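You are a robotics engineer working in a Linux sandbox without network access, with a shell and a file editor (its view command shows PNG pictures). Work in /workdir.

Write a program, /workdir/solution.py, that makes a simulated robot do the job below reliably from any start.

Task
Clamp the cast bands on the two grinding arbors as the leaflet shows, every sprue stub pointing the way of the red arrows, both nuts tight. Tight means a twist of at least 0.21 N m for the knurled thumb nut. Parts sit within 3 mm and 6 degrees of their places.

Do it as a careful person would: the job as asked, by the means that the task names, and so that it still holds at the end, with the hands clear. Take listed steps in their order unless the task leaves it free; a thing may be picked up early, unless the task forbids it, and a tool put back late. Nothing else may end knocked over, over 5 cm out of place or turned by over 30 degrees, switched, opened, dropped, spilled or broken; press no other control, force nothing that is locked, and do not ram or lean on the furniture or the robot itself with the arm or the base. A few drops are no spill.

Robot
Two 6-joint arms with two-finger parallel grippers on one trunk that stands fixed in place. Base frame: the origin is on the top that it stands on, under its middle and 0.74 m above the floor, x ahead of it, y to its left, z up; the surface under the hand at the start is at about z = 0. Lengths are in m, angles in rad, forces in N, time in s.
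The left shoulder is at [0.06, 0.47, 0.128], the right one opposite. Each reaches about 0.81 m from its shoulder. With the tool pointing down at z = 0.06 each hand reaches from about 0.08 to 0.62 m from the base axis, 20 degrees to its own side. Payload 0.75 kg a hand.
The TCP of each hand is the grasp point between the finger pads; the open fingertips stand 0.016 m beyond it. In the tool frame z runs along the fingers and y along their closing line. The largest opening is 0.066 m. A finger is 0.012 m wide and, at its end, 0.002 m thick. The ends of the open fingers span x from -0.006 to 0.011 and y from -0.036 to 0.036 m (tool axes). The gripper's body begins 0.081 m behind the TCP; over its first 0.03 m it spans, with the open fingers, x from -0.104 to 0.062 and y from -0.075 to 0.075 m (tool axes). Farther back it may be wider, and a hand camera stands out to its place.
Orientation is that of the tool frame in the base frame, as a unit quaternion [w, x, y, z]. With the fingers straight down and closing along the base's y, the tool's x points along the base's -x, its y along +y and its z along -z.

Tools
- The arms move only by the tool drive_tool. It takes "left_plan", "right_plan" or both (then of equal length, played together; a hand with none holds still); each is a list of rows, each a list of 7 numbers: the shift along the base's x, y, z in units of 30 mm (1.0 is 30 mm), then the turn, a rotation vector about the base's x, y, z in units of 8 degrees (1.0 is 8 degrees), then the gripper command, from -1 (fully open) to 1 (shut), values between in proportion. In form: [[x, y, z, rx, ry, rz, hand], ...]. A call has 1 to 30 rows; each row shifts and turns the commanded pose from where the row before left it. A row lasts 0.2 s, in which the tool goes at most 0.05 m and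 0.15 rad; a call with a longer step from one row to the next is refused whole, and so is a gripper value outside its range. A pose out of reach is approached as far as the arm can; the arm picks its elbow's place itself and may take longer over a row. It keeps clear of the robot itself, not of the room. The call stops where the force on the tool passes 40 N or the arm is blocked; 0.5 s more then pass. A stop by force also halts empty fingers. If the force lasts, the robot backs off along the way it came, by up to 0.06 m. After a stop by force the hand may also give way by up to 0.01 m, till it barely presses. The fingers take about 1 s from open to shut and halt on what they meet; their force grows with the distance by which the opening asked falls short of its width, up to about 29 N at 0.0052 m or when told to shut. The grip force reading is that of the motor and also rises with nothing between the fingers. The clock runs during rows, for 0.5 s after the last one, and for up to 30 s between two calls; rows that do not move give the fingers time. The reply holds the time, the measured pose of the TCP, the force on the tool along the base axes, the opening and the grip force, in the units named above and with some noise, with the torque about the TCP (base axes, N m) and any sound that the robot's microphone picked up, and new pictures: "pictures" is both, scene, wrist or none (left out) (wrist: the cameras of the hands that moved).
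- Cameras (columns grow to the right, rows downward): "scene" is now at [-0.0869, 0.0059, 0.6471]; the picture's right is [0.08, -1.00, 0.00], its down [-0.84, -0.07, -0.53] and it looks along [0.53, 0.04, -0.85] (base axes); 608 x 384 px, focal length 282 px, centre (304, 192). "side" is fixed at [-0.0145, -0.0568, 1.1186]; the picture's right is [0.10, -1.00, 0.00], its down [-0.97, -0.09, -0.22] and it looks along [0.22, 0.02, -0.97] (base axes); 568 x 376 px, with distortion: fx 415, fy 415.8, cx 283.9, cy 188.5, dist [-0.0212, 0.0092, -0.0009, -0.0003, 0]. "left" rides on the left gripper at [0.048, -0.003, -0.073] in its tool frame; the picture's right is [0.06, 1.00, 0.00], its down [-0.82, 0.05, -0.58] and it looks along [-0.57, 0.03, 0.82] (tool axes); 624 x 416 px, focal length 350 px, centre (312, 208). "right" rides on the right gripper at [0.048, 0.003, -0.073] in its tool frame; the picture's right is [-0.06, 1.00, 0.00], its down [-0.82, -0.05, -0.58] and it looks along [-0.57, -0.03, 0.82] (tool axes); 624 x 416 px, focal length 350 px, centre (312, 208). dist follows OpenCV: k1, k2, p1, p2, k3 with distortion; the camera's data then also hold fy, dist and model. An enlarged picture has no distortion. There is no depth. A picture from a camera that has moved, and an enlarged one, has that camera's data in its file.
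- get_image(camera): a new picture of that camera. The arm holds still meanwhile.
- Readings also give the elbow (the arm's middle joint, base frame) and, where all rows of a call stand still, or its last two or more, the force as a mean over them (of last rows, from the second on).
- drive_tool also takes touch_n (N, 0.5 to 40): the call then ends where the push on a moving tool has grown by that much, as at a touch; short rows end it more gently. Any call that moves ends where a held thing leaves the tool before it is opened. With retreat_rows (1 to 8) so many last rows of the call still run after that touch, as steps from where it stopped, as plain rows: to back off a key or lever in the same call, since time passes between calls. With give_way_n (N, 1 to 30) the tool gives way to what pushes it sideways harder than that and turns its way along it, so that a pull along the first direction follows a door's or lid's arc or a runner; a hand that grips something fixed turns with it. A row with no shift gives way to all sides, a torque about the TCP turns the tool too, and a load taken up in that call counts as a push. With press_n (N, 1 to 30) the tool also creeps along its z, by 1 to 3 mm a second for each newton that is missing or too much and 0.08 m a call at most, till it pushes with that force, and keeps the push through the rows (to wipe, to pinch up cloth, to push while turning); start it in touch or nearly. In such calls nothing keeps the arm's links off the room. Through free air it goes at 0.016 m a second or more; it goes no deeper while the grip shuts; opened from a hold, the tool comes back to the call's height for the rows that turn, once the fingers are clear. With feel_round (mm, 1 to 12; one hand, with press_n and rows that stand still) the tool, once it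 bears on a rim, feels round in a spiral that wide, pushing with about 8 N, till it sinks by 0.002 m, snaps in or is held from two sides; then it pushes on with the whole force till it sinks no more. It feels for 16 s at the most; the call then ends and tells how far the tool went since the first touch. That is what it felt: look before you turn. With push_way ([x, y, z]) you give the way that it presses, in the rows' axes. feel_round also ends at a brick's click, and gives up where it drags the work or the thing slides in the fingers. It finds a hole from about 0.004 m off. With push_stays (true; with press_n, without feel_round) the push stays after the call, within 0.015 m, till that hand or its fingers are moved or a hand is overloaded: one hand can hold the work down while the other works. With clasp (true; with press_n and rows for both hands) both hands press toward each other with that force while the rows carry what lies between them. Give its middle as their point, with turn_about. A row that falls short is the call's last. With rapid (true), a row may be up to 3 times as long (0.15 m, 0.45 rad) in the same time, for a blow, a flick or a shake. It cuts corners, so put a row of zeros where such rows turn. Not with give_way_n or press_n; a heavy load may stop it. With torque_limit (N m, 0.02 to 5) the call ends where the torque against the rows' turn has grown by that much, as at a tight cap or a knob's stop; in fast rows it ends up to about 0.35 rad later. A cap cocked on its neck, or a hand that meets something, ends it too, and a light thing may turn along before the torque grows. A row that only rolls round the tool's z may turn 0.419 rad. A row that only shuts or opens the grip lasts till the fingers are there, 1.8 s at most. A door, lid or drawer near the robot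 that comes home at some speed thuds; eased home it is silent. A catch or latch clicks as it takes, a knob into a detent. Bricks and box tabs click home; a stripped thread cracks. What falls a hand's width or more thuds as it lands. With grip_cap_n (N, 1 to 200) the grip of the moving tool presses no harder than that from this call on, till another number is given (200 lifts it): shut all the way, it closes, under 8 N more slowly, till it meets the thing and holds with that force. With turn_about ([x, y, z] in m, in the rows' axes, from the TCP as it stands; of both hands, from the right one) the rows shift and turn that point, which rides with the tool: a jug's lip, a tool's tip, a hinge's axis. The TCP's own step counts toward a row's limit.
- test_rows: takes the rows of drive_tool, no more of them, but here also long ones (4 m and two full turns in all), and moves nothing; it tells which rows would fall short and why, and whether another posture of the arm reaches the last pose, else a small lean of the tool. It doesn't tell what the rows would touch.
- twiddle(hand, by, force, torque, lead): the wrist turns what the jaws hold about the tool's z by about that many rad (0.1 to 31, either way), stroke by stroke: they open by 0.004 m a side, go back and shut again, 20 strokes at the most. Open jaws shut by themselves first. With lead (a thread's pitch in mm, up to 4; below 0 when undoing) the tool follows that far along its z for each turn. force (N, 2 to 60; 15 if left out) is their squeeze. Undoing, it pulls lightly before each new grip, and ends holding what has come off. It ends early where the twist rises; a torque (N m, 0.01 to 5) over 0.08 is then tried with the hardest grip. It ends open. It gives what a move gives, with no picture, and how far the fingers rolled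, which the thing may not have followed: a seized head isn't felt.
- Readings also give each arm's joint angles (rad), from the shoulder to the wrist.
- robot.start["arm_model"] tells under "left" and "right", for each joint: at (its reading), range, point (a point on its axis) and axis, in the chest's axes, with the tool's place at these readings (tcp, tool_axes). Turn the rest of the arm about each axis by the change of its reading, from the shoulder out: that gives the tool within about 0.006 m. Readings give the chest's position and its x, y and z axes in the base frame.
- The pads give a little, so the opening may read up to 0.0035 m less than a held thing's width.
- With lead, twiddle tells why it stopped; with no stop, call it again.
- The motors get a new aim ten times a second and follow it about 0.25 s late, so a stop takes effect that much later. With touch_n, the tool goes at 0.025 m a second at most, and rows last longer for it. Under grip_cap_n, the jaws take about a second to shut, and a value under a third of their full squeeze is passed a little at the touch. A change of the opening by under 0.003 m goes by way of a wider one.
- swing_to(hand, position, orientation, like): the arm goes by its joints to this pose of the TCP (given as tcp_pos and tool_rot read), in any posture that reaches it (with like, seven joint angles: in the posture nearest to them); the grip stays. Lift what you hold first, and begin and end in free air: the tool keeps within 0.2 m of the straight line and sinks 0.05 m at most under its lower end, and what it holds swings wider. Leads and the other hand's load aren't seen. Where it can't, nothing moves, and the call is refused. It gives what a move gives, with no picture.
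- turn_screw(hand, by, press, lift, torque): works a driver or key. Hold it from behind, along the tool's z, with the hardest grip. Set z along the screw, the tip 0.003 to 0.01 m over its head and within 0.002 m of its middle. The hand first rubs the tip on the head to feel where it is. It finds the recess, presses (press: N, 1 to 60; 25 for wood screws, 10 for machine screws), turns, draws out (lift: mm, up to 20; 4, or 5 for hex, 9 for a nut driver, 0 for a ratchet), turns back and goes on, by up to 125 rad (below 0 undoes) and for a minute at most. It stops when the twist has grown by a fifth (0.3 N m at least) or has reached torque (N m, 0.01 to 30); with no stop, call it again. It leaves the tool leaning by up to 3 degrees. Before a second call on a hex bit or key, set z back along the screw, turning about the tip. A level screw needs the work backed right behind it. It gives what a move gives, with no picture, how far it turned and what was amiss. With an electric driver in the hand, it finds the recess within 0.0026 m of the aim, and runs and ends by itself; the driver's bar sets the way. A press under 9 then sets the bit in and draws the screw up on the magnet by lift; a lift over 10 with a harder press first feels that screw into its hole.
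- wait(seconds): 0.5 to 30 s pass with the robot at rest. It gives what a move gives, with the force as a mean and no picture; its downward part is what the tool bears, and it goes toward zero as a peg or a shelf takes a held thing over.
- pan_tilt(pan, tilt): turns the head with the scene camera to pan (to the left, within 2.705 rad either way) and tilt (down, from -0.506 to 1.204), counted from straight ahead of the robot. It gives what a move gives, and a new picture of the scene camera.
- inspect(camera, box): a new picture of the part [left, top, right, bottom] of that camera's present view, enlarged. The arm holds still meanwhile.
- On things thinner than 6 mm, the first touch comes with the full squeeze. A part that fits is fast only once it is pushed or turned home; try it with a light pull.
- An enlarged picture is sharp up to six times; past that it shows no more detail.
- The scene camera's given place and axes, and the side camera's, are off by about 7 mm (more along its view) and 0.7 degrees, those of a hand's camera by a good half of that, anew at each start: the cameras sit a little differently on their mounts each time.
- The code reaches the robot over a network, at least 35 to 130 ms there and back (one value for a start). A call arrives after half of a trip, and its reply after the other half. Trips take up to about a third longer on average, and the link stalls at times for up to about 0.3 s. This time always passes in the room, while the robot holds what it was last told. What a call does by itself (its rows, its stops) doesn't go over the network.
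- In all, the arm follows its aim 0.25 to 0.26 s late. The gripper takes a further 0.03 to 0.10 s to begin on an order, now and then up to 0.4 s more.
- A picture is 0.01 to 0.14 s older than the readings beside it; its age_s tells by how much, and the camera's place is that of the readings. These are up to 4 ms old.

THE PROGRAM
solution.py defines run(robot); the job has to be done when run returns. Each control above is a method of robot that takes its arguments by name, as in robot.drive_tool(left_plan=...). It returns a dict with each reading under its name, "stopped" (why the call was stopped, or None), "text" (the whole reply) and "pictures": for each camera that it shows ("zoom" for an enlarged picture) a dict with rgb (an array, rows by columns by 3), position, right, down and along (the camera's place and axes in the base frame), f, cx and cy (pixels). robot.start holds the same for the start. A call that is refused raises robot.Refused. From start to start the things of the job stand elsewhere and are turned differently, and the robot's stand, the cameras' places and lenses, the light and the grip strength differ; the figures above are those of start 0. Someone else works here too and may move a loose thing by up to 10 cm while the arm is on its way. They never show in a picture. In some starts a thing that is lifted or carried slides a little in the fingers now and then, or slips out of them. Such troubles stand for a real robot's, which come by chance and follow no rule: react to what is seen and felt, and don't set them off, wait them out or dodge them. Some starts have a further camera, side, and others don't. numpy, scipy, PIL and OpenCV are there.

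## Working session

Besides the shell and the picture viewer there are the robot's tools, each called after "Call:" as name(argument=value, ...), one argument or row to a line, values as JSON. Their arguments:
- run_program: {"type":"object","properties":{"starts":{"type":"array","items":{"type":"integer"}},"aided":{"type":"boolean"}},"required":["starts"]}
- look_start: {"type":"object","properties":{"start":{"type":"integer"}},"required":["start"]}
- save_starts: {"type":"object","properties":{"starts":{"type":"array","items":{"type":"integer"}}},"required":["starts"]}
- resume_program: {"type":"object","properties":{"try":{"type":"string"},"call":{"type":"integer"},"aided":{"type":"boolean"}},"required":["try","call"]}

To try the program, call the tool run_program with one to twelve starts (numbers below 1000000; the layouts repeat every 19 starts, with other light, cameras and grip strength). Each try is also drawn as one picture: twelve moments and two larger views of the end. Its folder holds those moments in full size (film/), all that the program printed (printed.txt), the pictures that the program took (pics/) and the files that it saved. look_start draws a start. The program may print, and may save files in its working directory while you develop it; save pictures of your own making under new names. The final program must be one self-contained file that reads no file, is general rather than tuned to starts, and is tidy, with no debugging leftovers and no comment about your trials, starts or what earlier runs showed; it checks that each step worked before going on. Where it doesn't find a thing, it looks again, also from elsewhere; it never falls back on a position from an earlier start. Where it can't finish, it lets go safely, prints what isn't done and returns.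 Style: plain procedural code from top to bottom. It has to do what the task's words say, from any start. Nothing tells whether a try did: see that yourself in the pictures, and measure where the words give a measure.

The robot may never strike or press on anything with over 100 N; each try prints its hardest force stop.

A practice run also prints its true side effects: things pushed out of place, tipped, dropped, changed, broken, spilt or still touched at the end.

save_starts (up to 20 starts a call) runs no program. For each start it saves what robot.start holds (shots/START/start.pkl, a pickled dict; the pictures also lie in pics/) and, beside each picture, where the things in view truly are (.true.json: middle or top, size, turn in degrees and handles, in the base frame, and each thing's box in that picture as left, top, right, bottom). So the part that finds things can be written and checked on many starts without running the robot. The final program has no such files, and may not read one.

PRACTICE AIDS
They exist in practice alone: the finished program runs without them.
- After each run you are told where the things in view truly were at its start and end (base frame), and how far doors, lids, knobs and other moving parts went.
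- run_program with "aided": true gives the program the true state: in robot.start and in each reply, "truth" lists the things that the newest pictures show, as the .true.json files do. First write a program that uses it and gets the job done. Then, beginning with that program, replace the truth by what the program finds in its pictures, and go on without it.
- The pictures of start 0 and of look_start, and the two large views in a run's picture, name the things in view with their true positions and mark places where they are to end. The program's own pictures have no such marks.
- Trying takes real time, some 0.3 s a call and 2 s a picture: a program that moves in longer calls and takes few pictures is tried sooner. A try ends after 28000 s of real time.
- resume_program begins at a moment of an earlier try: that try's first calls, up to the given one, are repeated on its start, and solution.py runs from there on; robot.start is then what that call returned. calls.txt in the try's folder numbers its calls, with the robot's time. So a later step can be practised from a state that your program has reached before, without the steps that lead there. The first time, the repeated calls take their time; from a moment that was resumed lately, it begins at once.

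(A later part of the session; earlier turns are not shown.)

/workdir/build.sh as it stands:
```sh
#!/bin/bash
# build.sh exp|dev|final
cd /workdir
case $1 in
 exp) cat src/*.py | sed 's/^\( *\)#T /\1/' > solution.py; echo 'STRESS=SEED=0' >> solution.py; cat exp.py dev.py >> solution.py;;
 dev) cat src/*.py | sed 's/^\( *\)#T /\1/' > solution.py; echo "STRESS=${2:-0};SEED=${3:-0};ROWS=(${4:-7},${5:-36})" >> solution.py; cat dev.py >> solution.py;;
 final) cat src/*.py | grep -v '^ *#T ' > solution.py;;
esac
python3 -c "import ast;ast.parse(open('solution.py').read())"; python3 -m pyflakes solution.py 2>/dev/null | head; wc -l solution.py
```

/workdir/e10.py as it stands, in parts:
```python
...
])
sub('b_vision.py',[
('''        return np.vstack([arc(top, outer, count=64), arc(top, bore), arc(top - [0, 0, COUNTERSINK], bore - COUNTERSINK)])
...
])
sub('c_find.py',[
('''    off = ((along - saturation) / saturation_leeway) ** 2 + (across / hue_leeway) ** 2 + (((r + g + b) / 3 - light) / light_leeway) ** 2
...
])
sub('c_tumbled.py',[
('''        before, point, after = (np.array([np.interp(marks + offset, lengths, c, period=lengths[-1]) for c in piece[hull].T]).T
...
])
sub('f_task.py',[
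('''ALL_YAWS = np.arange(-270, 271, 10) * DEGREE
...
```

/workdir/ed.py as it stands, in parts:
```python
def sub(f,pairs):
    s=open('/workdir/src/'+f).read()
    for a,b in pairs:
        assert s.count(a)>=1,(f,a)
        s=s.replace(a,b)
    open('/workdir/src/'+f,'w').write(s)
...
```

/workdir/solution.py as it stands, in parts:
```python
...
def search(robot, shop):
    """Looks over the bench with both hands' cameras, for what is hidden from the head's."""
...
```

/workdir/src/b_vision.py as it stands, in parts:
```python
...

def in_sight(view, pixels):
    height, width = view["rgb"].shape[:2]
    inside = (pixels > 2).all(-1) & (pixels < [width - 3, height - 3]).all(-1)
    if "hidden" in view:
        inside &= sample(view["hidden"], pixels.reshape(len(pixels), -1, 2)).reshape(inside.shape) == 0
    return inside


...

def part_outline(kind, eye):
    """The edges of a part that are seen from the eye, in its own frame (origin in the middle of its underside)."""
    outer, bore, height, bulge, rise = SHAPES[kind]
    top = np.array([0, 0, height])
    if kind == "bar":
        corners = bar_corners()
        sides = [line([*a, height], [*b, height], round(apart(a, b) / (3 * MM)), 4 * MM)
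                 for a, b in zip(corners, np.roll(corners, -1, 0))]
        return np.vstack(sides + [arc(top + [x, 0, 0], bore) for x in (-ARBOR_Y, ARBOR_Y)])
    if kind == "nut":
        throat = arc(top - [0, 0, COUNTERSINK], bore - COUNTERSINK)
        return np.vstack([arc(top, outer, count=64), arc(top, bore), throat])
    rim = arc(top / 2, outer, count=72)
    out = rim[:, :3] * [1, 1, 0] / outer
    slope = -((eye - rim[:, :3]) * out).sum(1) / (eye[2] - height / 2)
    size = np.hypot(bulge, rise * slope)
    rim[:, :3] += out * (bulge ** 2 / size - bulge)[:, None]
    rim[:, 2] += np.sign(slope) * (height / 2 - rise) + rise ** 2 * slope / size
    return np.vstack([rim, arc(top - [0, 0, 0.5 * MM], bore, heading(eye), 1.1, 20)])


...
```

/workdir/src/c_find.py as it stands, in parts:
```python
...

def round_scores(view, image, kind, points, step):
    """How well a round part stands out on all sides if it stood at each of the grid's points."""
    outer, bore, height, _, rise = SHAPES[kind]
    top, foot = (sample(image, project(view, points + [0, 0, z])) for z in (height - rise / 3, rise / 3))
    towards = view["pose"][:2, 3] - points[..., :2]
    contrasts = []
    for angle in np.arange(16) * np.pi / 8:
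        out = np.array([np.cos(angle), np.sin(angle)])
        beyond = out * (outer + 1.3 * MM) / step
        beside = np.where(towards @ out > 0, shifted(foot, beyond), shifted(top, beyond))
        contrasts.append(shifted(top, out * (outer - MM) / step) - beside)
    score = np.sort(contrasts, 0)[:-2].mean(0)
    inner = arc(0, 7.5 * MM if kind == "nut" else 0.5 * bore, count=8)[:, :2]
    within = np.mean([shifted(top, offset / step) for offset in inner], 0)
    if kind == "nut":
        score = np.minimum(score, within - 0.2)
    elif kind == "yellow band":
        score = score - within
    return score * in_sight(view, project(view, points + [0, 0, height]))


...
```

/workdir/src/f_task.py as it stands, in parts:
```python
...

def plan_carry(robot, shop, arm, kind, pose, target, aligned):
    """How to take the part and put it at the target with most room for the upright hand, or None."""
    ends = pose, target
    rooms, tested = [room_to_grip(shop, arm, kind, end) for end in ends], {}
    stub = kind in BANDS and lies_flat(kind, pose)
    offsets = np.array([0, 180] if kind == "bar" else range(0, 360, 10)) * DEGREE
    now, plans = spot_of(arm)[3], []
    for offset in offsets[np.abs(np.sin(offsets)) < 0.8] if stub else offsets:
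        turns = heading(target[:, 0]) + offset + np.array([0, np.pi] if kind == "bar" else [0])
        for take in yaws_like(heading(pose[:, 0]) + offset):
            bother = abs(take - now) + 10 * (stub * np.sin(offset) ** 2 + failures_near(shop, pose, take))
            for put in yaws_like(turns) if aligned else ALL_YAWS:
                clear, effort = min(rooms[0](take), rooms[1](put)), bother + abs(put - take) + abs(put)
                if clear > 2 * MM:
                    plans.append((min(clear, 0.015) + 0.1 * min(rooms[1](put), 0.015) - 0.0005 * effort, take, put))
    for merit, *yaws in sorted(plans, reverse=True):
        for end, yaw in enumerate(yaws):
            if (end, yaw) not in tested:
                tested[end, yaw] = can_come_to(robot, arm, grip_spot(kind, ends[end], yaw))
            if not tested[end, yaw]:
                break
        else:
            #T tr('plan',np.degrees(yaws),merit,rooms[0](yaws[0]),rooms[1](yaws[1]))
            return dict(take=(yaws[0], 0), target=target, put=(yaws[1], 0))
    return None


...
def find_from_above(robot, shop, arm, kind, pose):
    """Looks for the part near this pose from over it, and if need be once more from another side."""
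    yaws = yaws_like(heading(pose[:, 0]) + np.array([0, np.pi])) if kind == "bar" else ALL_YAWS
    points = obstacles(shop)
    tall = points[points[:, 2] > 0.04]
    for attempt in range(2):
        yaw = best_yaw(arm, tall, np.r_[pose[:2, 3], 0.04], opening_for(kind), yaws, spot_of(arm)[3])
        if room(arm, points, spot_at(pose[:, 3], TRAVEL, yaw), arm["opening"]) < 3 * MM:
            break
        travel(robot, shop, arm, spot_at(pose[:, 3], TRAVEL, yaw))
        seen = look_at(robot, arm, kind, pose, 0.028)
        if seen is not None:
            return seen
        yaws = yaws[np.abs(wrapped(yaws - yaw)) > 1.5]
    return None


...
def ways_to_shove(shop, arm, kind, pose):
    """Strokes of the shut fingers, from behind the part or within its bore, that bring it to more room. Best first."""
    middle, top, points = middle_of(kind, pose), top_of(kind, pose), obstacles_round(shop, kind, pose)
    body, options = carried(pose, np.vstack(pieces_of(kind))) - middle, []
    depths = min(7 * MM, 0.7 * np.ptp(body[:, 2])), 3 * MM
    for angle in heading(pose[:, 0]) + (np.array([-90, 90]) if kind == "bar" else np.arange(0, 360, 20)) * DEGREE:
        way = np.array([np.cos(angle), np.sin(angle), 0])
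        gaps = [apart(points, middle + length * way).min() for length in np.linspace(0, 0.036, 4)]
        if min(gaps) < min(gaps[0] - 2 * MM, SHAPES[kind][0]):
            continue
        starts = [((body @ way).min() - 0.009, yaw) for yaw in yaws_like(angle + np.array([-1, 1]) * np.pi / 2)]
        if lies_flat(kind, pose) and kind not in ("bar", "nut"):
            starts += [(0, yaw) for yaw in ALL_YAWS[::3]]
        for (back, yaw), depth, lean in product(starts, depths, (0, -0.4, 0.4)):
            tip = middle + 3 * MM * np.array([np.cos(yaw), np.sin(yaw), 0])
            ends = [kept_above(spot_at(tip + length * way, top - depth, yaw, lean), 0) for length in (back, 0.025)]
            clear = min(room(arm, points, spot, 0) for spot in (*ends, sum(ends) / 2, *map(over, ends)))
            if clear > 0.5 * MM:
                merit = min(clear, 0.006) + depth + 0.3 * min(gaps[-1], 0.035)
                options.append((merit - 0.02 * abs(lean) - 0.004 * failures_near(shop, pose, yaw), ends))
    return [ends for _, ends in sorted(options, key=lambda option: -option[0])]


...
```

```bash
cd /workdir && cat > e11.py <<'EOF'
import re
from ed import sub
def rename(f,func,a,b):
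    s=open('src/'+f).read()
    m=re.search(r'(?ms)^def %s\(.*?(?=^\n\n(def |@|# --))'%func,s)
    body=m.group(0)
    # leave docstrings and keyword names alone
    parts=re.split(r'(""".*?""")',body,flags=re.S)
    body=''.join(p if p.startswith('"""') else re.sub(r'(?<!dict\()\b%s\b(?!=)'%a,b,p) for p in parts)
    open('src/'+f,'w').write(s[:m.start()]+body+s[m.end():])
rename('b_vision.py','in_sight','inside','seen')
rename('b_vision.py','part_outline','rise','curve')
rename('c_find.py','round_scores','rise','curve')
rename('c_tumbled.py','pieces_of','rise','curve')
rename('f_task.py','plan_carry','take','first')
rename('f_task.py','plan_carry','put','last')
sub('f_task.py',[('''    for attempt in range(2):
        yaw = best_yaw''','''    for _ in range(2):
        yaw = best_yaw''')])
EOF
python3 e11.py; cat > chk.py <<'EOF'
import ast,re,symtable,builtins
s=open('/workdir/solution.py').read();t=ast.parse(s)
st=symtable.symtable(s,'solution.py','exec');top={x.get_name() for x in st.get_symbols() if x.is_assigned() or x.is_imported() or x.is_namespace()}
def walk(tb):
    for x in tb.get_symbols():
        if x.is_global() and x.is_referenced() and x.get_name() not in top and not hasattr(builtins,x.get_name()): print('undefined',tb.get_name(),x.get_name())
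    for c in tb.get_children(): walk(c)
walk(st)
print('unused',[n for n in top if len(re.findall(r'\b%s\b'%n,s))<2])
for f in t.body:
    if isinstance(f,ast.FunctionDef):
        a={n.id for n in ast.walk(f) if isinstance(n,ast.Name) and isinstance(n.ctx,ast.Store)}|{a.arg for a in f.args.args}
        ld={n.id for n in ast.walk(f) if isinstance(n,ast.Name) and isinstance(n.ctx,ast.Load)}
        if a-ld-{'_'}: print(f.name,'unread',a-ld-{'_'})
        if a&top: print(f.name,'shadows',a&top)
print('long',[i+1 for i,l in enumerate(s.split('\n')) if len(l)>120])
EOF
./build.sh final; python3 chk.py; sed -n '/^def plan_carry/,/^def free_place/p' src/f_task.py
```

```text
1842 solution.py
unused []
plan_carry unread {'merit'}
leaning_place unread {'merit'}
fit_one unread {'attempt'}
long []
def plan_carry(robot, shop, arm, kind, pose, target, aligned):
    """How to take the part and put it at the target with most room for the upright hand, or None."""
    ends = pose, target
    rooms, tested = [room_to_grip(shop, arm, kind, end) for end in ends], {}
    stub = kind in BANDS and lies_flat(kind, pose)
    offsets = np.array([0, 180] if kind == "bar" else range(0, 360, 10)) * DEGREE
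    now, plans = spot_of(arm)[3], []
    for offset in offsets[np.abs(np.sin(offsets)) < 0.8] if stub else offsets:
        turns = heading(target[:, 0]) + offset + np.array([0, np.pi] if kind == "bar" else [0])
        for first in yaws_like(heading(pose[:, 0]) + offset):
            bother = abs(first - now) + 10 * (stub * np.sin(offset) ** 2 + failures_near(shop, pose, first))
            for last in yaws_like(turns) if aligned else ALL_YAWS:
                clear, effort = min(rooms[0](first), rooms[1](last)), bother + abs(last - first) + abs(last)
                if clear > 2 * MM:
                    plans.append((min(clear, 0.015) + 0.1 * min(rooms[1](last), 0.015) - 0.0005 * effort, first, last))
    for merit, *yaws in sorted(plans, reverse=True):
        for end, yaw in enumerate(yaws):
            if (end, yaw) not in tested:
                tested[end, yaw] = can_come_to(robot, arm, grip_spot(kind, ends[end], yaw))
            if not tested[end, yaw]:
                break
        else:
            #T tr('plan',np.degrees(yaws),merit,rooms[0](yaws[0]),rooms[1](yaws[1]))
            return dict(take=(yaws[0], 0), target=target, put=(yaws[1], 0))
    return None


def free_place(shop, kind, arms):
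```

```bash
cd /workdir && ./build.sh dev 0 0 && df -h /workdir | tail -1 && du -sh runs | tail -1
```

```text
1938 solution.py
/dev/vda        252G  4.5G   77G   6% /
3.0G	runs
```

Call:
run_program(
  starts=[52,53,54,55,56,57,58,59,61,65,69,71],
)

```text
start 52: the program ran to its end; ended at 871 s after 609 calls; force stops 0; side effects: none; picture: runs/029_start52/film.png
truly, at the start (base frame, m): cast rose gold band middle [0.193, 0.2, 0.024], turned -23.0 degrees; blue spacer middle [0.216, 0.151, 0.024], turned -176.0 degrees; cast rose gold band middle [0.239, 0.104, 0.024], turned 131.0 degrees; small clamp collar middle [0.244, 0.227, 0.028], turned 2.0 degrees; cast yellow gold band middle [0.27, 0.18, 0.024], turned 55.0 degrees; black spacer middle [0.294, 0.129, 0.024], turned -152.0 degrees; cast yellow gold band middle [0.169, -0.208, 0.024], turned 88.0 degrees; black spacer middle [0.176, -0.264, 0.024], turned 35.0 degrees; cast yellow gold band middle [0.182, -0.321, 0.024], turned -118.0 degrees; blue spacer middle [0.228, -0.202, 0.024], turned -41.0 degrees; cast rose gold band middle [0.235, -0.258, 0.024], turned -94.0 degrees; large clamp collar middle [0.243, -0.311, 0.028], turned 113.0 degrees; orange bridge bar middle [0.249, -0.063, 0.018], turned -67.0 degrees; knurled thumb nut middle [0.062, 0.128, 0.008], turned 172.0 degrees; knurled thumb nut middle [0.316, -0.257, 0.008], turned 127.0 degrees; leaflet middle [0.47, -0.03, 0.133], turned -89.0 degrees
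truly, at the end (base frame, m): cast rose gold band middle [0.166, 0.007, 0.029], turned -180.0 degrees; blue spacer middle [0.168, -0.077, 0.035], turned -156.0 degrees; cast rose gold band middle [0.166, 0.007, 0.041], turned 180.0 degrees; small clamp collar middle [0.168, 0.007, 0.064], turned 0.0 degrees; cast yellow gold band middle [0.166, -0.077, 0.029], turned -180.0 degrees; black spacer middle [0.168, 0.007, 0.048], turned -111.0 degrees; cast yellow gold band middle [0.166, -0.077, 0.041], turned 180.0 degrees; black spacer middle [0.168, 0.007, 0.035], turned 71.0 degrees; cast yellow gold band middle [0.166, -0.077, 0.054], turned -180.0 degrees; blue spacer middle [0.168, -0.077, 0.048], turned -44.0 degrees; cast rose gold band middle [0.166, 0.007, 0.054], turned -180.0 degrees; large clamp collar middle [0.168, -0.077, 0.064], turned 107.0 degrees; orange bridge bar middle [0.167, -0.034, 0.075], turned -90.0 degrees; knurled thumb nut middle [0.168, -0.077, 0.087], turned 140.0 degrees; knurled thumb nut middle [0.168, 0.007, 0.087], turned -5.0 degrees; right ring board middle [0.205, -0.261, 0.012], turned -83.0 degrees
The left nut is tight: 0.32 N m.
The right nut is tight: 0.38 N m.

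start 53: the program ran to its end; ended at 838 s after 570 calls; force stops 0; side effects: none; picture: runs/029_start53/film.png
truly, at the start (base frame, m): cast rose gold band middle [0.106, 0.231, 0.024], turned -18.0 degrees; blue spacer middle [0.132, 0.185, 0.024], turned -171.0 degrees; cast rose gold band middle [0.16, 0.14, 0.024], turned 136.0 degrees; small clamp collar middle [0.155, 0.263, 0.028], turned 7.0 degrees; cast yellow gold band middle [0.184, 0.218, 0.024], turned 60.0 degrees; black spacer middle [0.212, 0.17, 0.024], turned -147.0 degrees; cast yellow gold band middle [0.093, -0.141, 0.024], turned 81.0 degrees; black spacer middle [0.093, -0.198, 0.024], turned 28.0 degrees; cast yellow gold band middle [0.093, -0.255, 0.024], turned -125.0 degrees; blue spacer middle [0.153, -0.142, 0.024], turned -48.0 degrees; cast rose gold band middle [0.153, -0.199, 0.024], turned -101.0 degrees; large clamp collar middle [0.154, -0.252, 0.028], turned 106.0 degrees; orange bridge bar middle [0.307, 0.04, 0.018], turned -89.0 degrees; knurled thumb nut middle [0.319, -0.073, 0.008], turned -159.0 degrees; knurled thumb nut middle [0.273, -0.191, 0.008], turned -47.0 degrees; leaflet middle [0.457, -0.086, 0.133], turned -88.0 degrees
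truly, at the end (base frame, m): cast rose gold band middle [0.166, 0.057, 0.054], turned 179.0 degrees; blue spacer middle [0.168, -0.027, 0.035], turned -172.0 degrees; cast rose gold band middle [0.166, 0.057, 0.029], turned -179.0 degrees; small clamp collar middle [0.168, 0.057, 0.064], turned 2.0 degrees; cast yellow gold band middle [0.166, -0.027, 0.029], turned -179.0 degrees; black spacer middle [0.168, 0.057, 0.035], turned -146.0 degrees; cast yellow gold band middle [0.166, -0.027, 0.041], turned -179.0 degrees; black spacer middle [0.168, 0.057, 0.048], turned 18.0 degrees; cast yellow gold band middle [0.166, -0.027, 0.054], turned -180.0 degrees; blue spacer middle [0.168, -0.027, 0.048], turned -48.0 degrees; cast rose gold band middle [0.166, 0.057, 0.041], turned -180.0 degrees; large clamp collar middle [0.168, -0.027, 0.064], turned 109.0 degrees; orange bridge bar middle [0.167, 0.015, 0.075], turned -90.0 degrees; knurled thumb nut middle [0.168, -0.027, 0.087], turned 174.0 degrees; knurled thumb nut middle [0.168, 0.057, 0.087], turned 153.0 degrees; left ring board middle [0.158, 0.201, 0.012], turned -58.0 degrees
The left nut is tight: 0.31 N m.
The right nut is tight: 0.33 N m.

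start 54: the program ran to its end; ended at 1026 s after 662 calls; force stops 0; side effects: none; picture: runs/029_start54/film.png
truly, at the start (base frame, m): cast rose gold band middle [0.043, 0.214, 0.024], turned -37.0 degrees; blue spacer middle [0.054, 0.162, 0.024], turned 170.0 degrees; cast rose gold band middle [0.066, 0.11, 0.024], turned 117.0 degrees; small clamp collar middle [0.1, 0.229, 0.028], turned -12.0 degrees; cast yellow gold band middle [0.114, 0.177, 0.024], turned 41.0 degrees; black spacer middle [0.126, 0.122, 0.024], turned -166.0 degrees; cast yellow gold band middle [0.121, -0.216, 0.024], turned 90.0 degrees; black spacer middle [0.13, -0.272, 0.024], turned 37.0 degrees; cast yellow gold band middle [0.138, -0.328, 0.024], turned -116.0 degrees; blue spacer middle [0.18, -0.208, 0.024], turned -39.0 degrees; cast rose gold band middle [0.189, -0.264, 0.024], turned -92.0 degrees; large clamp collar middle [0.198, -0.316, 0.028], turned 115.0 degrees; orange bridge bar middle [0.286, 0.053, 0.018], turned -92.0 degrees; knurled thumb nut middle [0.244, 0.284, 0.008], turned -12.0 degrees; knurled thumb nut middle [0.244, -0.1, 0.008], turned -82.0 degrees; leaflet middle [0.469, -0.002, 0.133], turned -91.0 degrees
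truly, at the end (base frame, m): cast rose gold band middle [0.166, 0.007, 0.029], turned -180.0 degrees; blue spacer middle [0.168, -0.077, 0.035], turned -159.0 degrees; cast rose gold band middle [0.166, 0.007, 0.054], turned -179.0 degrees; small clamp collar middle [0.168, 0.007, 0.064], turned -11.0 degrees; cast yellow gold band middle [0.166, -0.077, 0.041], turned 180.0 degrees; black spacer middle [0.168, 0.007, 0.048], turned -166.0 degrees; cast yellow gold band middle [0.166, -0.077, 0.054], turned 180.0 degrees; black spacer middle [0.168, 0.007, 0.035], turned 69.0 degrees; cast yellow gold band middle [0.166, -0.077, 0.029], turned -180.0 degrees; blue spacer middle [0.168, -0.077, 0.048], turned -39.0 degrees; cast rose gold band middle [0.166, 0.007, 0.041], turned 180.0 degrees; large clamp collar middle [0.168, -0.077, 0.064], turned 112.0 degrees; orange bridge bar middle [0.168, -0.034, 0.075], turned -89.0 degrees; knurled thumb nut middle [0.168, -0.077, 0.087], turned -121.0 degrees; knurled thumb nut middle [0.168, 0.007, 0.087], turned 107.0 degrees; right ring board middle [0.159, -0.268, 0.012], turned -80.0 degrees
The left nut is tight: 0.35 N m.
The right nut is tight: 0.34 N m.

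start 55: the program ran to its end; ended at 994 s after 702 calls; force stops 0; side effects: none; picture: runs/029_start55/film.png
truly, at the start (base frame, m): cast rose gold band middle [0.163, 0.212, 0.024], turned -56.0 degrees; blue spacer middle [0.156, 0.159, 0.024], turned 151.0 degrees; cast rose gold band middle [0.15, 0.107, 0.024], turned 98.0 degrees; small clamp collar middle [0.222, 0.207, 0.028], turned -31.0 degrees; cast yellow gold band middle [0.218, 0.153, 0.024], turned 22.0 degrees; black spacer middle [0.21, 0.098, 0.024], turned 175.0 degrees; cast yellow gold band middle [0.285, -0.171, 0.024], turned 80.0 degrees; black spacer middle [0.284, -0.228, 0.024], turned 27.0 degrees; cast yellow gold band middle [0.283, -0.285, 0.024], turned -126.0 degrees; blue spacer middle [0.344, -0.173, 0.024], turned -49.0 degrees; cast rose gold band middle [0.344, -0.23, 0.024], turned -102.0 degrees; large clamp collar middle [0.345, -0.283, 0.028], turned 105.0 degrees; orange bridge bar middle [0.351, -0.058, 0.018], turned -89.0 degrees; knurled thumb nut middle [0.409, 0.136, 0.008], turned -101.0 degrees; knurled thumb nut middle [0.201, -0.344, 0.008], turned 174.0 degrees; right ring board middle [0.314, -0.228, 0.012], turned -90.0 degrees
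truly, at the end (base frame, m): cast rose gold band middle [0.266, 0.007, 0.029], turned 179.0 degrees; blue spacer middle [0.268, -0.077, 0.048], turned 160.0 degrees; cast rose gold band middle [0.266, 0.007, 0.054], turned -180.0 degrees; small clamp collar middle [0.268, 0.007, 0.064], turned -33.0 degrees; cast yellow gold band middle [0.266, -0.077, 0.029], turned -180.0 degrees; black spacer middle [0.268, 0.007, 0.048], turned 177.0 degrees; cast yellow gold band middle [0.266, -0.077, 0.054], turned -180.0 degrees; black spacer middle [0.268, 0.007, 0.035], turned 27.0 degrees; cast yellow gold band middle [0.266, -0.077, 0.041], turned -179.0 degrees; blue spacer middle [0.268, -0.077, 0.035], turned -58.0 degrees; cast rose gold band middle [0.266, 0.007, 0.041], turned 180.0 degrees; large clamp collar middle [0.268, -0.077, 0.064], turned 108.0 degrees; orange bridge bar middle [0.267, -0.035, 0.075], turned -90.0 degrees; knurled thumb nut middle [0.268, -0.077, 0.087], turned 132.0 degrees; knurled thumb nut middle [0.268, 0.007, 0.087], turned 3.0 degrees; right ring board middle [0.314, -0.229, 0.012], turned -90.0 degrees
The left nut is tight: 0.29 N m.
The right nut is tight: 0.38 N m.

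start 56: the program ran to its end; ended at 875 s after 583 calls; force stops 0; side effects: none; picture: runs/029_start56/film.png
truly, at the start (base frame, m): cast rose gold band middle [0.115, 0.288, 0.024], turned -54.0 degrees; blue spacer middle [0.11, 0.235, 0.024], turned 153.0 degrees; cast rose gold band middle [0.105, 0.182, 0.024], turned 100.0 degrees; small clamp collar middle [0.173, 0.285, 0.028], turned -29.0 degrees; cast yellow gold band middle [0.171, 0.231, 0.024], turned 24.0 degrees; black spacer middle [0.165, 0.175, 0.024], turned 177.0 degrees; cast yellow gold band middle [0.073, -0.163, 0.024], turned 83.0 degrees; black spacer middle [0.076, -0.22, 0.024], turned 30.0 degrees; cast yellow gold band middle [0.078, -0.277, 0.024], turned -123.0 degrees; blue spacer middle [0.132, -0.162, 0.024], turned -46.0 degrees; cast rose gold band middle [0.135, -0.219, 0.024], turned -99.0 degrees; large clamp collar middle [0.139, -0.271, 0.028], turned 108.0 degrees; orange bridge bar middle [0.226, 0.057, 0.018], turned -102.0 degrees; knurled thumb nut middle [-0.049, 0.227, 0.008], turned 160.0 degrees; knurled thumb nut middle [0.233, 0.229, 0.008], turned 109.0 degrees; leaflet middle [0.423, 0.021, 0.133], turned -87.0 degrees
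truly, at the end (base frame, m): cast rose gold band middle [0.116, 0.057, 0.041], turned -179.0 degrees; blue spacer middle [0.118, -0.027, 0.035], turned 141.0 degrees; cast rose gold band middle [0.116, 0.057, 0.054], turned -180.0 degrees; small clamp collar middle [0.118, 0.057, 0.064], turned -31.0 degrees; cast yellow gold band middle [0.116, -0.027, 0.029], turned -179.0 degrees; black spacer middle [0.118, 0.057, 0.035], turned 180.0 degrees; cast yellow gold band middle [0.116, -0.027, 0.041], turned -179.0 degrees; black spacer middle [0.118, 0.057, 0.048], turned 20.0 degrees; cast yellow gold band middle [0.116, -0.027, 0.054], turned -179.0 degrees; blue spacer middle [0.118, -0.027, 0.048], turned -44.0 degrees; cast rose gold band middle [0.116, 0.057, 0.029], turned 180.0 degrees; large clamp collar middle [0.118, -0.027, 0.064], turned 108.0 degrees; orange bridge bar middle [0.117, 0.016, 0.075], turned 90.0 degrees; knurled thumb nut middle [0.118, 0.057, 0.087], turned -1.0 degrees; knurled thumb nut middle [0.118, -0.027, 0.087], turned 44.0 degrees; left ring board middle [0.139, 0.233, 0.012], turned -94.0 degrees
The left nut is tight: 0.34 N m.
The right nut is tight: 0.34 N m.

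start 57: the program ran to its end; ended at 1036 s after 696 calls; force stops 0; side effects: none; picture: runs/029_start57/film.png
truly, at the start (base frame, m): cast rose gold band middle [0.169, 0.377, 0.024], turned -57.0 degrees; blue spacer middle [0.161, 0.324, 0.024], turned 150.0 degrees; cast rose gold band middle [0.154, 0.271, 0.024], turned 97.0 degrees; small clamp collar middle [0.227, 0.371, 0.028], turned -32.0 degrees; cast yellow gold band middle [0.222, 0.317, 0.024], turned 21.0 degrees; black spacer middle [0.213, 0.262, 0.024], turned 174.0 degrees; cast yellow gold band middle [0.267, -0.106, 0.024], turned 64.0 degrees; black spacer middle [0.25, -0.16, 0.024], turned 11.0 degrees; cast yellow gold band middle [0.233, -0.214, 0.024], turned -142.0 degrees; blue spacer middle [0.323, -0.124, 0.024], turned -65.0 degrees; cast rose gold band middle [0.307, -0.179, 0.024], turned -118.0 degrees; large clamp collar middle [0.292, -0.23, 0.028], turned 89.0 degrees; orange bridge bar middle [0.327, 0.179, 0.018], turned -91.0 degrees; knurled thumb nut middle [0.326, 0.052, 0.008], turned -29.0 degrees; knurled thumb nut middle [0.133, -0.158, 0.008], turned -95.0 degrees; left ring board middle [0.19, 0.32, 0.012], turned -97.0 degrees
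truly, at the end (base frame, m): cast rose gold band middle [0.216, 0.107, 0.042], turned 179.0 degrees; blue spacer middle [0.218, 0.023, 0.048], turned 139.0 degrees; cast rose gold band middle [0.216, 0.107, 0.054], turned -179.0 degrees; small clamp collar middle [0.218, 0.107, 0.064], turned -33.0 degrees; cast yellow gold band middle [0.216, 0.023, 0.029], turned -179.0 degrees; black spacer middle [0.218, 0.107, 0.035], turned 177.0 degrees; cast yellow gold band middle [0.216, 0.023, 0.054], turned 180.0 degrees; black spacer middle [0.218, 0.107, 0.048], turned 62.0 degrees; cast yellow gold band middle [0.216, 0.023, 0.041], turned -178.0 degrees; blue spacer middle [0.218, 0.023, 0.035], turned -68.0 degrees; cast rose gold band middle [0.216, 0.107, 0.029], turned -180.0 degrees; large clamp collar middle [0.218, 0.023, 0.064], turned 88.0 degrees; orange bridge bar middle [0.219, 0.065, 0.075], turned -89.0 degrees; knurled thumb nut middle [0.218, 0.023, 0.087], turned -132.0 degrees; knurled thumb nut middle [0.218, 0.107, 0.087], turned 65.0 degrees; left ring board middle [0.191, 0.32, 0.012], turned -97.0 degrees
The left nut is tight: 0.34 N m.
The right nut is tight: 0.35 N m.

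start 58: the program ran to its end; ended at 1003 s after 679 calls; force stops 0; side effects: none; picture: runs/029_start58/film.png
truly, at the start (base frame, m): cast rose gold band middle [0.128, 0.192, 0.024], turned -17.0 degrees; blue spacer middle [0.156, 0.146, 0.024], turned -170.0 degrees; cast rose gold band middle [0.185, 0.102, 0.024], turned 137.0 degrees; small clamp collar middle [0.176, 0.225, 0.028], turned 8.0 degrees; cast yellow gold band middle [0.207, 0.181, 0.024], turned 61.0 degrees; black spacer middle [0.237, 0.134, 0.024], turned -146.0 degrees; cast yellow gold band middle [0.312, -0.19, 0.024], turned 58.0 degrees; black spacer middle [0.29, -0.242, 0.024], turned 5.0 degrees; cast yellow gold band middle [0.268, -0.294, 0.024], turned -148.0 degrees; blue spacer middle [0.367, -0.214, 0.024], turned -71.0 degrees; cast rose gold band middle [0.345, -0.267, 0.024], turned -124.0 degrees; large clamp collar middle [0.325, -0.316, 0.028], turned 83.0 degrees; orange bridge bar middle [0.385, -0.035, 0.018], turned -99.0 degrees; knurled thumb nut middle [0.357, 0.168, 0.008], turned 74.0 degrees; knurled thumb nut middle [0.058, -0.237, 0.008], turned -17.0 degrees; left ring board middle [0.181, 0.163, 0.012], turned -57.0 degrees
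truly, at the end (base frame, m): cast rose gold band middle [0.266, 0.007, 0.053], turned 179.0 degrees; blue spacer middle [0.268, -0.077, 0.048], turned -50.0 degrees; cast rose gold band middle [0.266, 0.007, 0.041], turned -180.0 degrees; small clamp collar middle [0.268, 0.007, 0.063], turned 6.0 degrees; cast yellow gold band middle [0.266, -0.077, 0.029], turned 180.0 degrees; black spacer middle [0.268, 0.007, 0.047], turned -145.0 degrees; cast yellow gold band middle [0.266, -0.077, 0.054], turned 179.0 degrees; black spacer middle [0.268, 0.007, 0.035], turned 60.0 degrees; cast yellow gold band middle [0.266, -0.077, 0.041], turned 179.0 degrees; blue spacer middle [0.268, -0.077, 0.035], turned -71.0 degrees; cast rose gold band middle [0.266, 0.007, 0.029], turned 180.0 degrees; large clamp collar middle [0.268, -0.077, 0.064], turned 82.0 degrees; orange bridge bar middle [0.267, -0.035, 0.075], turned -90.0 degrees; knurled thumb nut middle [0.268, 0.007, 0.086], turned 176.0 degrees; knurled thumb nut middle [0.268, -0.077, 0.087], turned -7.0 degrees; right ring board middle [0.317, -0.255, 0.012], turned -112.0 degrees
The left nut is tight: 0.32 N m.
The right nut is tight: 0.31 N m.

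start 59: the program ran to its end; ended at 994 s after 649 calls; force stops 0; side effects: none; picture: runs/029_start59/film.png
truly, at the start (base frame, m): cast rose gold band middle [0.21, 0.319, 0.024], turned -39.0 degrees; blue spacer middle [0.219, 0.266, 0.024], turned 168.0 degrees; cast rose gold band middle [0.229, 0.214, 0.024], turned 115.0 degrees; small clamp collar middle [0.267, 0.332, 0.028], turned -14.0 degrees; cast yellow gold band middle [0.279, 0.279, 0.024], turned 39.0 degrees; black spacer middle [0.289, 0.224, 0.024], turned -168.0 degrees; cast yellow gold band middle [0.181, -0.117, 0.024], turned 66.0 degrees; black spacer middle [0.166, -0.173, 0.024], turned 13.0 degrees; cast yellow gold band middle [0.151, -0.227, 0.024], turned -140.0 degrees; blue spacer middle [0.238, -0.134, 0.024], turned -63.0 degrees; cast rose gold band middle [0.224, -0.189, 0.024], turned -116.0 degrees; large clamp collar middle [0.211, -0.241, 0.028], turned 91.0 degrees; orange bridge bar middle [0.37, 0.033, 0.018], turned -63.0 degrees; knurled thumb nut middle [0.323, -0.141, 0.008], turned 83.0 degrees; knurled thumb nut middle [0.399, -0.11, 0.008], turned -93.0 degrees; left ring board middle [0.248, 0.272, 0.012], turned -79.0 degrees
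truly, at the end (base frame, m): cast rose gold band middle [0.266, 0.107, 0.029], turned 179.0 degrees; blue spacer middle [0.268, 0.023, 0.035], turned -151.0 degrees; cast rose gold band middle [0.266, 0.107, 0.042], turned -180.0 degrees; small clamp collar middle [0.268, 0.107, 0.064], turned -13.0 degrees; cast yellow gold band middle [0.266, 0.023, 0.029], turned -179.0 degrees; black spacer middle [0.268, 0.107, 0.035], turned -167.0 degrees; cast yellow gold band middle [0.266, 0.023, 0.041], turned 179.0 degrees; black spacer middle [0.268, 0.107, 0.048], turned 23.0 degrees; cast yellow gold band middle [0.266, 0.023, 0.054], turned -178.0 degrees; blue spacer middle [0.268, 0.023, 0.048], turned -73.0 degrees; cast rose gold band middle [0.266, 0.107, 0.054], turned -179.0 degrees; large clamp collar middle [0.268, 0.023, 0.064], turned 91.0 degrees; orange bridge bar middle [0.268, 0.065, 0.075], turned -90.0 degrees; knurled thumb nut middle [0.268, 0.107, 0.087], turned 4.0 degrees; knurled thumb nut middle [0.268, 0.023, 0.087], turned -27.0 degrees; left ring board middle [0.247, 0.273, 0.012], turned -78.0 degrees
The left nut is tight: 0.44 N m.
The right nut is tight: 0.34 N m.

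start 61: the program ran to its end; ended at 992 s after 695 calls; force stops 0; side effects: none; picture: runs/029_start61/film.png
truly, at the start (base frame, m): cast rose gold band middle [0.26, 0.198, 0.024], turned -54.0 degrees; blue spacer middle [0.255, 0.145, 0.024], turned 153.0 degrees; cast rose gold band middle [0.251, 0.092, 0.024], turned 100.0 degrees; small clamp collar middle [0.319, 0.196, 0.028], turned -29.0 degrees; cast yellow gold band middle [0.317, 0.142, 0.024], turned 24.0 degrees; black spacer middle [0.311, 0.086, 0.024], turned 177.0 degrees; cast yellow gold band middle [0.119, -0.116, 0.024], turned 64.0 degrees; black spacer middle [0.103, -0.171, 0.024], turned 11.0 degrees; cast yellow gold band middle [0.086, -0.225, 0.024], turned -142.0 degrees; blue spacer middle [0.176, -0.134, 0.024], turned -65.0 degrees; cast rose gold band middle [0.16, -0.189, 0.024], turned -118.0 degrees; large clamp collar middle [0.146, -0.24, 0.028], turned 89.0 degrees; orange bridge bar middle [0.42, -0.043, 0.018], turned -84.0 degrees; knurled thumb nut middle [0.278, -0.16, 0.008], turned -41.0 degrees; knurled thumb nut middle [0.425, -0.229, 0.008], turned 17.0 degrees; left ring board middle [0.285, 0.143, 0.012], turned -94.0 degrees
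truly, at the end (base frame, m): cast rose gold band middle [0.266, 0.007, 0.029], turned -178.0 degrees; blue spacer middle [0.268, -0.077, 0.035], turned 133.0 degrees; cast rose gold band middle [0.266, 0.007, 0.041], turned -180.0 degrees; small clamp collar middle [0.268, 0.007, 0.064], turned -29.0 degrees; cast yellow gold band middle [0.266, -0.077, 0.053], turned 180.0 degrees; black spacer middle [0.268, 0.007, 0.035], turned -132.0 degrees; cast yellow gold band middle [0.266, -0.077, 0.041], turned -180.0 degrees; black spacer middle [0.268, 0.007, 0.047], turned 11.0 degrees; cast yellow gold band middle [0.266, -0.077, 0.029], turned 180.0 degrees; blue spacer middle [0.268, -0.077, 0.047], turned -51.0 degrees; cast rose gold band middle [0.266, 0.007, 0.053], turned -180.0 degrees; large clamp collar middle [0.268, -0.077, 0.063], turned 89.0 degrees; orange bridge bar middle [0.269, -0.035, 0.074], turned -90.0 degrees; knurled thumb nut middle [0.268, 0.007, 0.086], turned 49.0 degrees; knurled thumb nut middle [0.268, -0.077, 0.086], turned -159.0 degrees; left ring board middle [0.285, 0.143, 0.012], turned -94.0 degrees
The left nut is tight: 0.35 N m.
The right nut is tight: 0.31 N m.

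start 65: the program ran to its end; ended at 483 s after 318 calls; force stops 0; side effects: none; picture: runs/029_start65/film.png
truly, at the start (base frame, m): cast rose gold band middle [0.298, 0.232, 0.024], turned -51.0 degrees; blue spacer middle [0.295, 0.179, 0.024], turned 156.0 degrees; cast rose gold band middle [0.294, 0.126, 0.024], turned 103.0 degrees; small clamp collar middle [0.356, 0.233, 0.028], turned -26.0 degrees; cast yellow gold band middle [0.357, 0.179, 0.024], turned 27.0 degrees; black spacer middle [0.355, 0.123, 0.024], turned -180.0 degrees; cast yellow gold band middle [0.244, -0.134, 0.024], turned 44.0 degrees; black spacer middle [0.211, -0.181, 0.024], turned -9.0 degrees; cast yellow gold band middle [0.176, -0.226, 0.024], turned -162.0 degrees; blue spacer middle [0.292, -0.171, 0.024], turned -85.0 degrees; cast rose gold band middle [0.258, -0.217, 0.024], turned -138.0 degrees; large clamp collar middle [0.227, -0.26, 0.028], turned 69.0 degrees; orange bridge bar middle [0.304, 0.005, 0.018], turned -94.0 degrees; knurled thumb nut middle [0.171, 0.304, 0.008], turned 155.0 degrees; knurled thumb nut middle [0.028, -0.102, 0.008], turned 11.0 degrees; left ring board middle [0.325, 0.178, 0.012], turned -91.0 degrees
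truly, at the end (base frame, m): cast rose gold band middle [0.216, 0.057, 0.029], turned 180.0 degrees; blue spacer middle [0.218, -0.027, 0.035], turned 155.0 degrees; cast rose gold band middle [0.216, 0.057, 0.042], turned 180.0 degrees; small clamp collar middle [0.356, 0.233, 0.028], turned -26.0 degrees; cast yellow gold band middle [0.216, -0.027, 0.029], turned -179.0 degrees; black spacer middle [0.218, 0.057, 0.048], turned -179.0 degrees; cast yellow gold band middle [0.216, -0.027, 0.042], turned 179.0 degrees; black spacer middle [0.218, 0.057, 0.035], turned -7.0 degrees; cast yellow gold band middle [0.176, -0.226, 0.024], turned -162.0 degrees; blue spacer middle [0.218, -0.027, 0.048], turned -84.0 degrees; cast rose gold band middle [0.015, 0.005, 0.003], turned -104.0 degrees; large clamp collar middle [0.227, -0.26, 0.028], turned 69.0 degrees; orange bridge bar middle [0.304, 0.005, 0.018], turned -94.0 degrees; knurled thumb nut middle [0.171, 0.304, 0.008], turned 155.0 degrees; knurled thumb nut middle [0.028, -0.102, 0.008], turned 11.0 degrees; right ring board middle [0.235, -0.198, 0.012], turned -126.0 degrees
Stopped: no rose band was found. Not done: rose band, yellow band, small collar, large collar, bar, nut, nut.

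start 69: the program ran to its end; ended at 927 s after 622 calls; force stops 0; side effects: none; picture: runs/029_start69/film.png
truly, at the start (base frame, m): cast rose gold band middle [0.172, 0.248, 0.024], turned -80.0 degrees; blue spacer middle [0.144, 0.202, 0.024], turned 127.0 degrees; cast rose gold band middle [0.117, 0.157, 0.024], turned 74.0 degrees; small clamp collar middle [0.224, 0.219, 0.028], turned -55.0 degrees; cast yellow gold band middle [0.198, 0.172, 0.024], turned -2.0 degrees; black spacer middle [0.168, 0.125, 0.024], turned 151.0 degrees; cast yellow gold band middle [0.151, -0.159, 0.024], turned 84.0 degrees; black spacer middle [0.154, -0.216, 0.024], turned 31.0 degrees; cast yellow gold band middle [0.157, -0.273, 0.024], turned -122.0 degrees; blue spacer middle [0.21, -0.157, 0.024], turned -45.0 degrees; cast rose gold band middle [0.214, -0.214, 0.024], turned -98.0 degrees; large clamp collar middle [0.218, -0.266, 0.028], turned 109.0 degrees; orange bridge bar middle [0.276, -0.029, 0.018], turned -82.0 degrees; knurled thumb nut middle [0.28, -0.177, 0.008], turned -13.0 degrees; knurled thumb nut middle [0.094, -0.035, 0.008], turned 50.0 degrees; leaflet middle [0.466, 0.002, 0.133], turned -91.0 degrees
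truly, at the end (base frame, m): cast rose gold band middle [0.166, 0.007, 0.029], turned 180.0 degrees; blue spacer middle [0.168, -0.077, 0.048], turned 127.0 degrees; cast rose gold band middle [0.166, 0.007, 0.054], turned -179.0 degrees; small clamp collar middle [0.168, 0.007, 0.064], turned -54.0 degrees; cast yellow gold band middle [0.166, -0.077, 0.029], turned 180.0 degrees; black spacer middle [0.168, 0.007, 0.048], turned 150.0 degrees; cast yellow gold band middle [0.166, -0.077, 0.041], turned -180.0 degrees; black spacer middle [0.168, 0.007, 0.035], turned 80.0 degrees; cast yellow gold band middle [0.166, -0.077, 0.054], turned -180.0 degrees; blue spacer middle [0.168, -0.077, 0.035], turned -44.0 degrees; cast rose gold band middle [0.166, 0.007, 0.042], turned -180.0 degrees; large clamp collar middle [0.168, -0.077, 0.064], turned 109.0 degrees; orange bridge bar middle [0.168, -0.034, 0.075], turned -89.0 degrees; knurled thumb nut middle [0.168, -0.077, 0.087], turned -15.0 degrees; knurled thumb nut middle [0.168, 0.007, 0.087], turned -142.0 degrees; right ring board middle [0.185, -0.215, 0.012], turned -86.0 degrees
The left nut is tight: 0.40 N m.
The right nut is tight: 0.30 N m.

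start 71: the program ran to its end; ended at 994 s after 670 calls; force stops 0; side effects: none; picture: runs/029_start71/film.png
truly, at the start (base frame, m): cast rose gold band middle [0.193, 0.2, 0.024], turned -23.0 degrees; blue spacer middle [0.216, 0.151, 0.024], turned -176.0 degrees; cast rose gold band middle [0.239, 0.104, 0.024], turned 131.0 degrees; small clamp collar middle [0.244, 0.227, 0.028], turned 2.0 degrees; cast yellow gold band middle [0.27, 0.18, 0.024], turned 55.0 degrees; black spacer middle [0.294, 0.129, 0.024], turned -152.0 degrees; cast yellow gold band middle [0.169, -0.208, 0.024], turned 88.0 degrees; black spacer middle [0.176, -0.264, 0.024], turned 35.0 degrees; cast yellow gold band middle [0.182, -0.321, 0.024], turned -118.0 degrees; blue spacer middle [0.228, -0.202, 0.024], turned -41.0 degrees; cast rose gold band middle [0.235, -0.258, 0.024], turned -94.0 degrees; large clamp collar middle [0.243, -0.311, 0.028], turned 113.0 degrees; orange bridge bar middle [0.249, -0.063, 0.018], turned -67.0 degrees; knurled thumb nut middle [0.062, 0.128, 0.008], turned 172.0 degrees; knurled thumb nut middle [0.316, -0.257, 0.008], turned 127.0 degrees; left ring board middle [0.242, 0.165, 0.012], turned -63.0 degrees
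truly, at the end (base frame, m): cast rose gold band middle [0.166, 0.007, 0.029], turned 180.0 degrees; blue spacer middle [0.168, -0.077, 0.048], turned -98.0 degrees; cast rose gold band middle [0.166, 0.007, 0.054], turned -179.0 degrees; small clamp collar middle [0.168, 0.007, 0.064], turned 1.0 degrees; cast yellow gold band middle [0.166, -0.077, 0.029], turned 180.0 degrees; black spacer middle [0.168, 0.007, 0.048], turned -112.0 degrees; cast yellow gold band middle [0.166, -0.077, 0.054], turned -180.0 degrees; black spacer middle [0.168, 0.007, 0.035], turned 72.0 degrees; cast yellow gold band middle [0.166, -0.077, 0.041], turned 180.0 degrees; blue spacer middle [0.168, -0.077, 0.035], turned -51.0 degrees; cast rose gold band middle [0.166, 0.007, 0.041], turned -180.0 degrees; large clamp collar middle [0.168, -0.077, 0.064], turned 107.0 degrees; orange bridge bar middle [0.168, -0.034, 0.075], turned -90.0 degrees; knurled thumb nut middle [0.168, -0.077, 0.087], turned 98.0 degrees; knurled thumb nut middle [0.168, 0.007, 0.087], turned -56.0 degrees; right ring board middle [0.205, -0.261, 0.012], turned -83.0 degrees
The left nut is tight: 0.33 N m.
The right nut is tight: 0.34 N m.
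```

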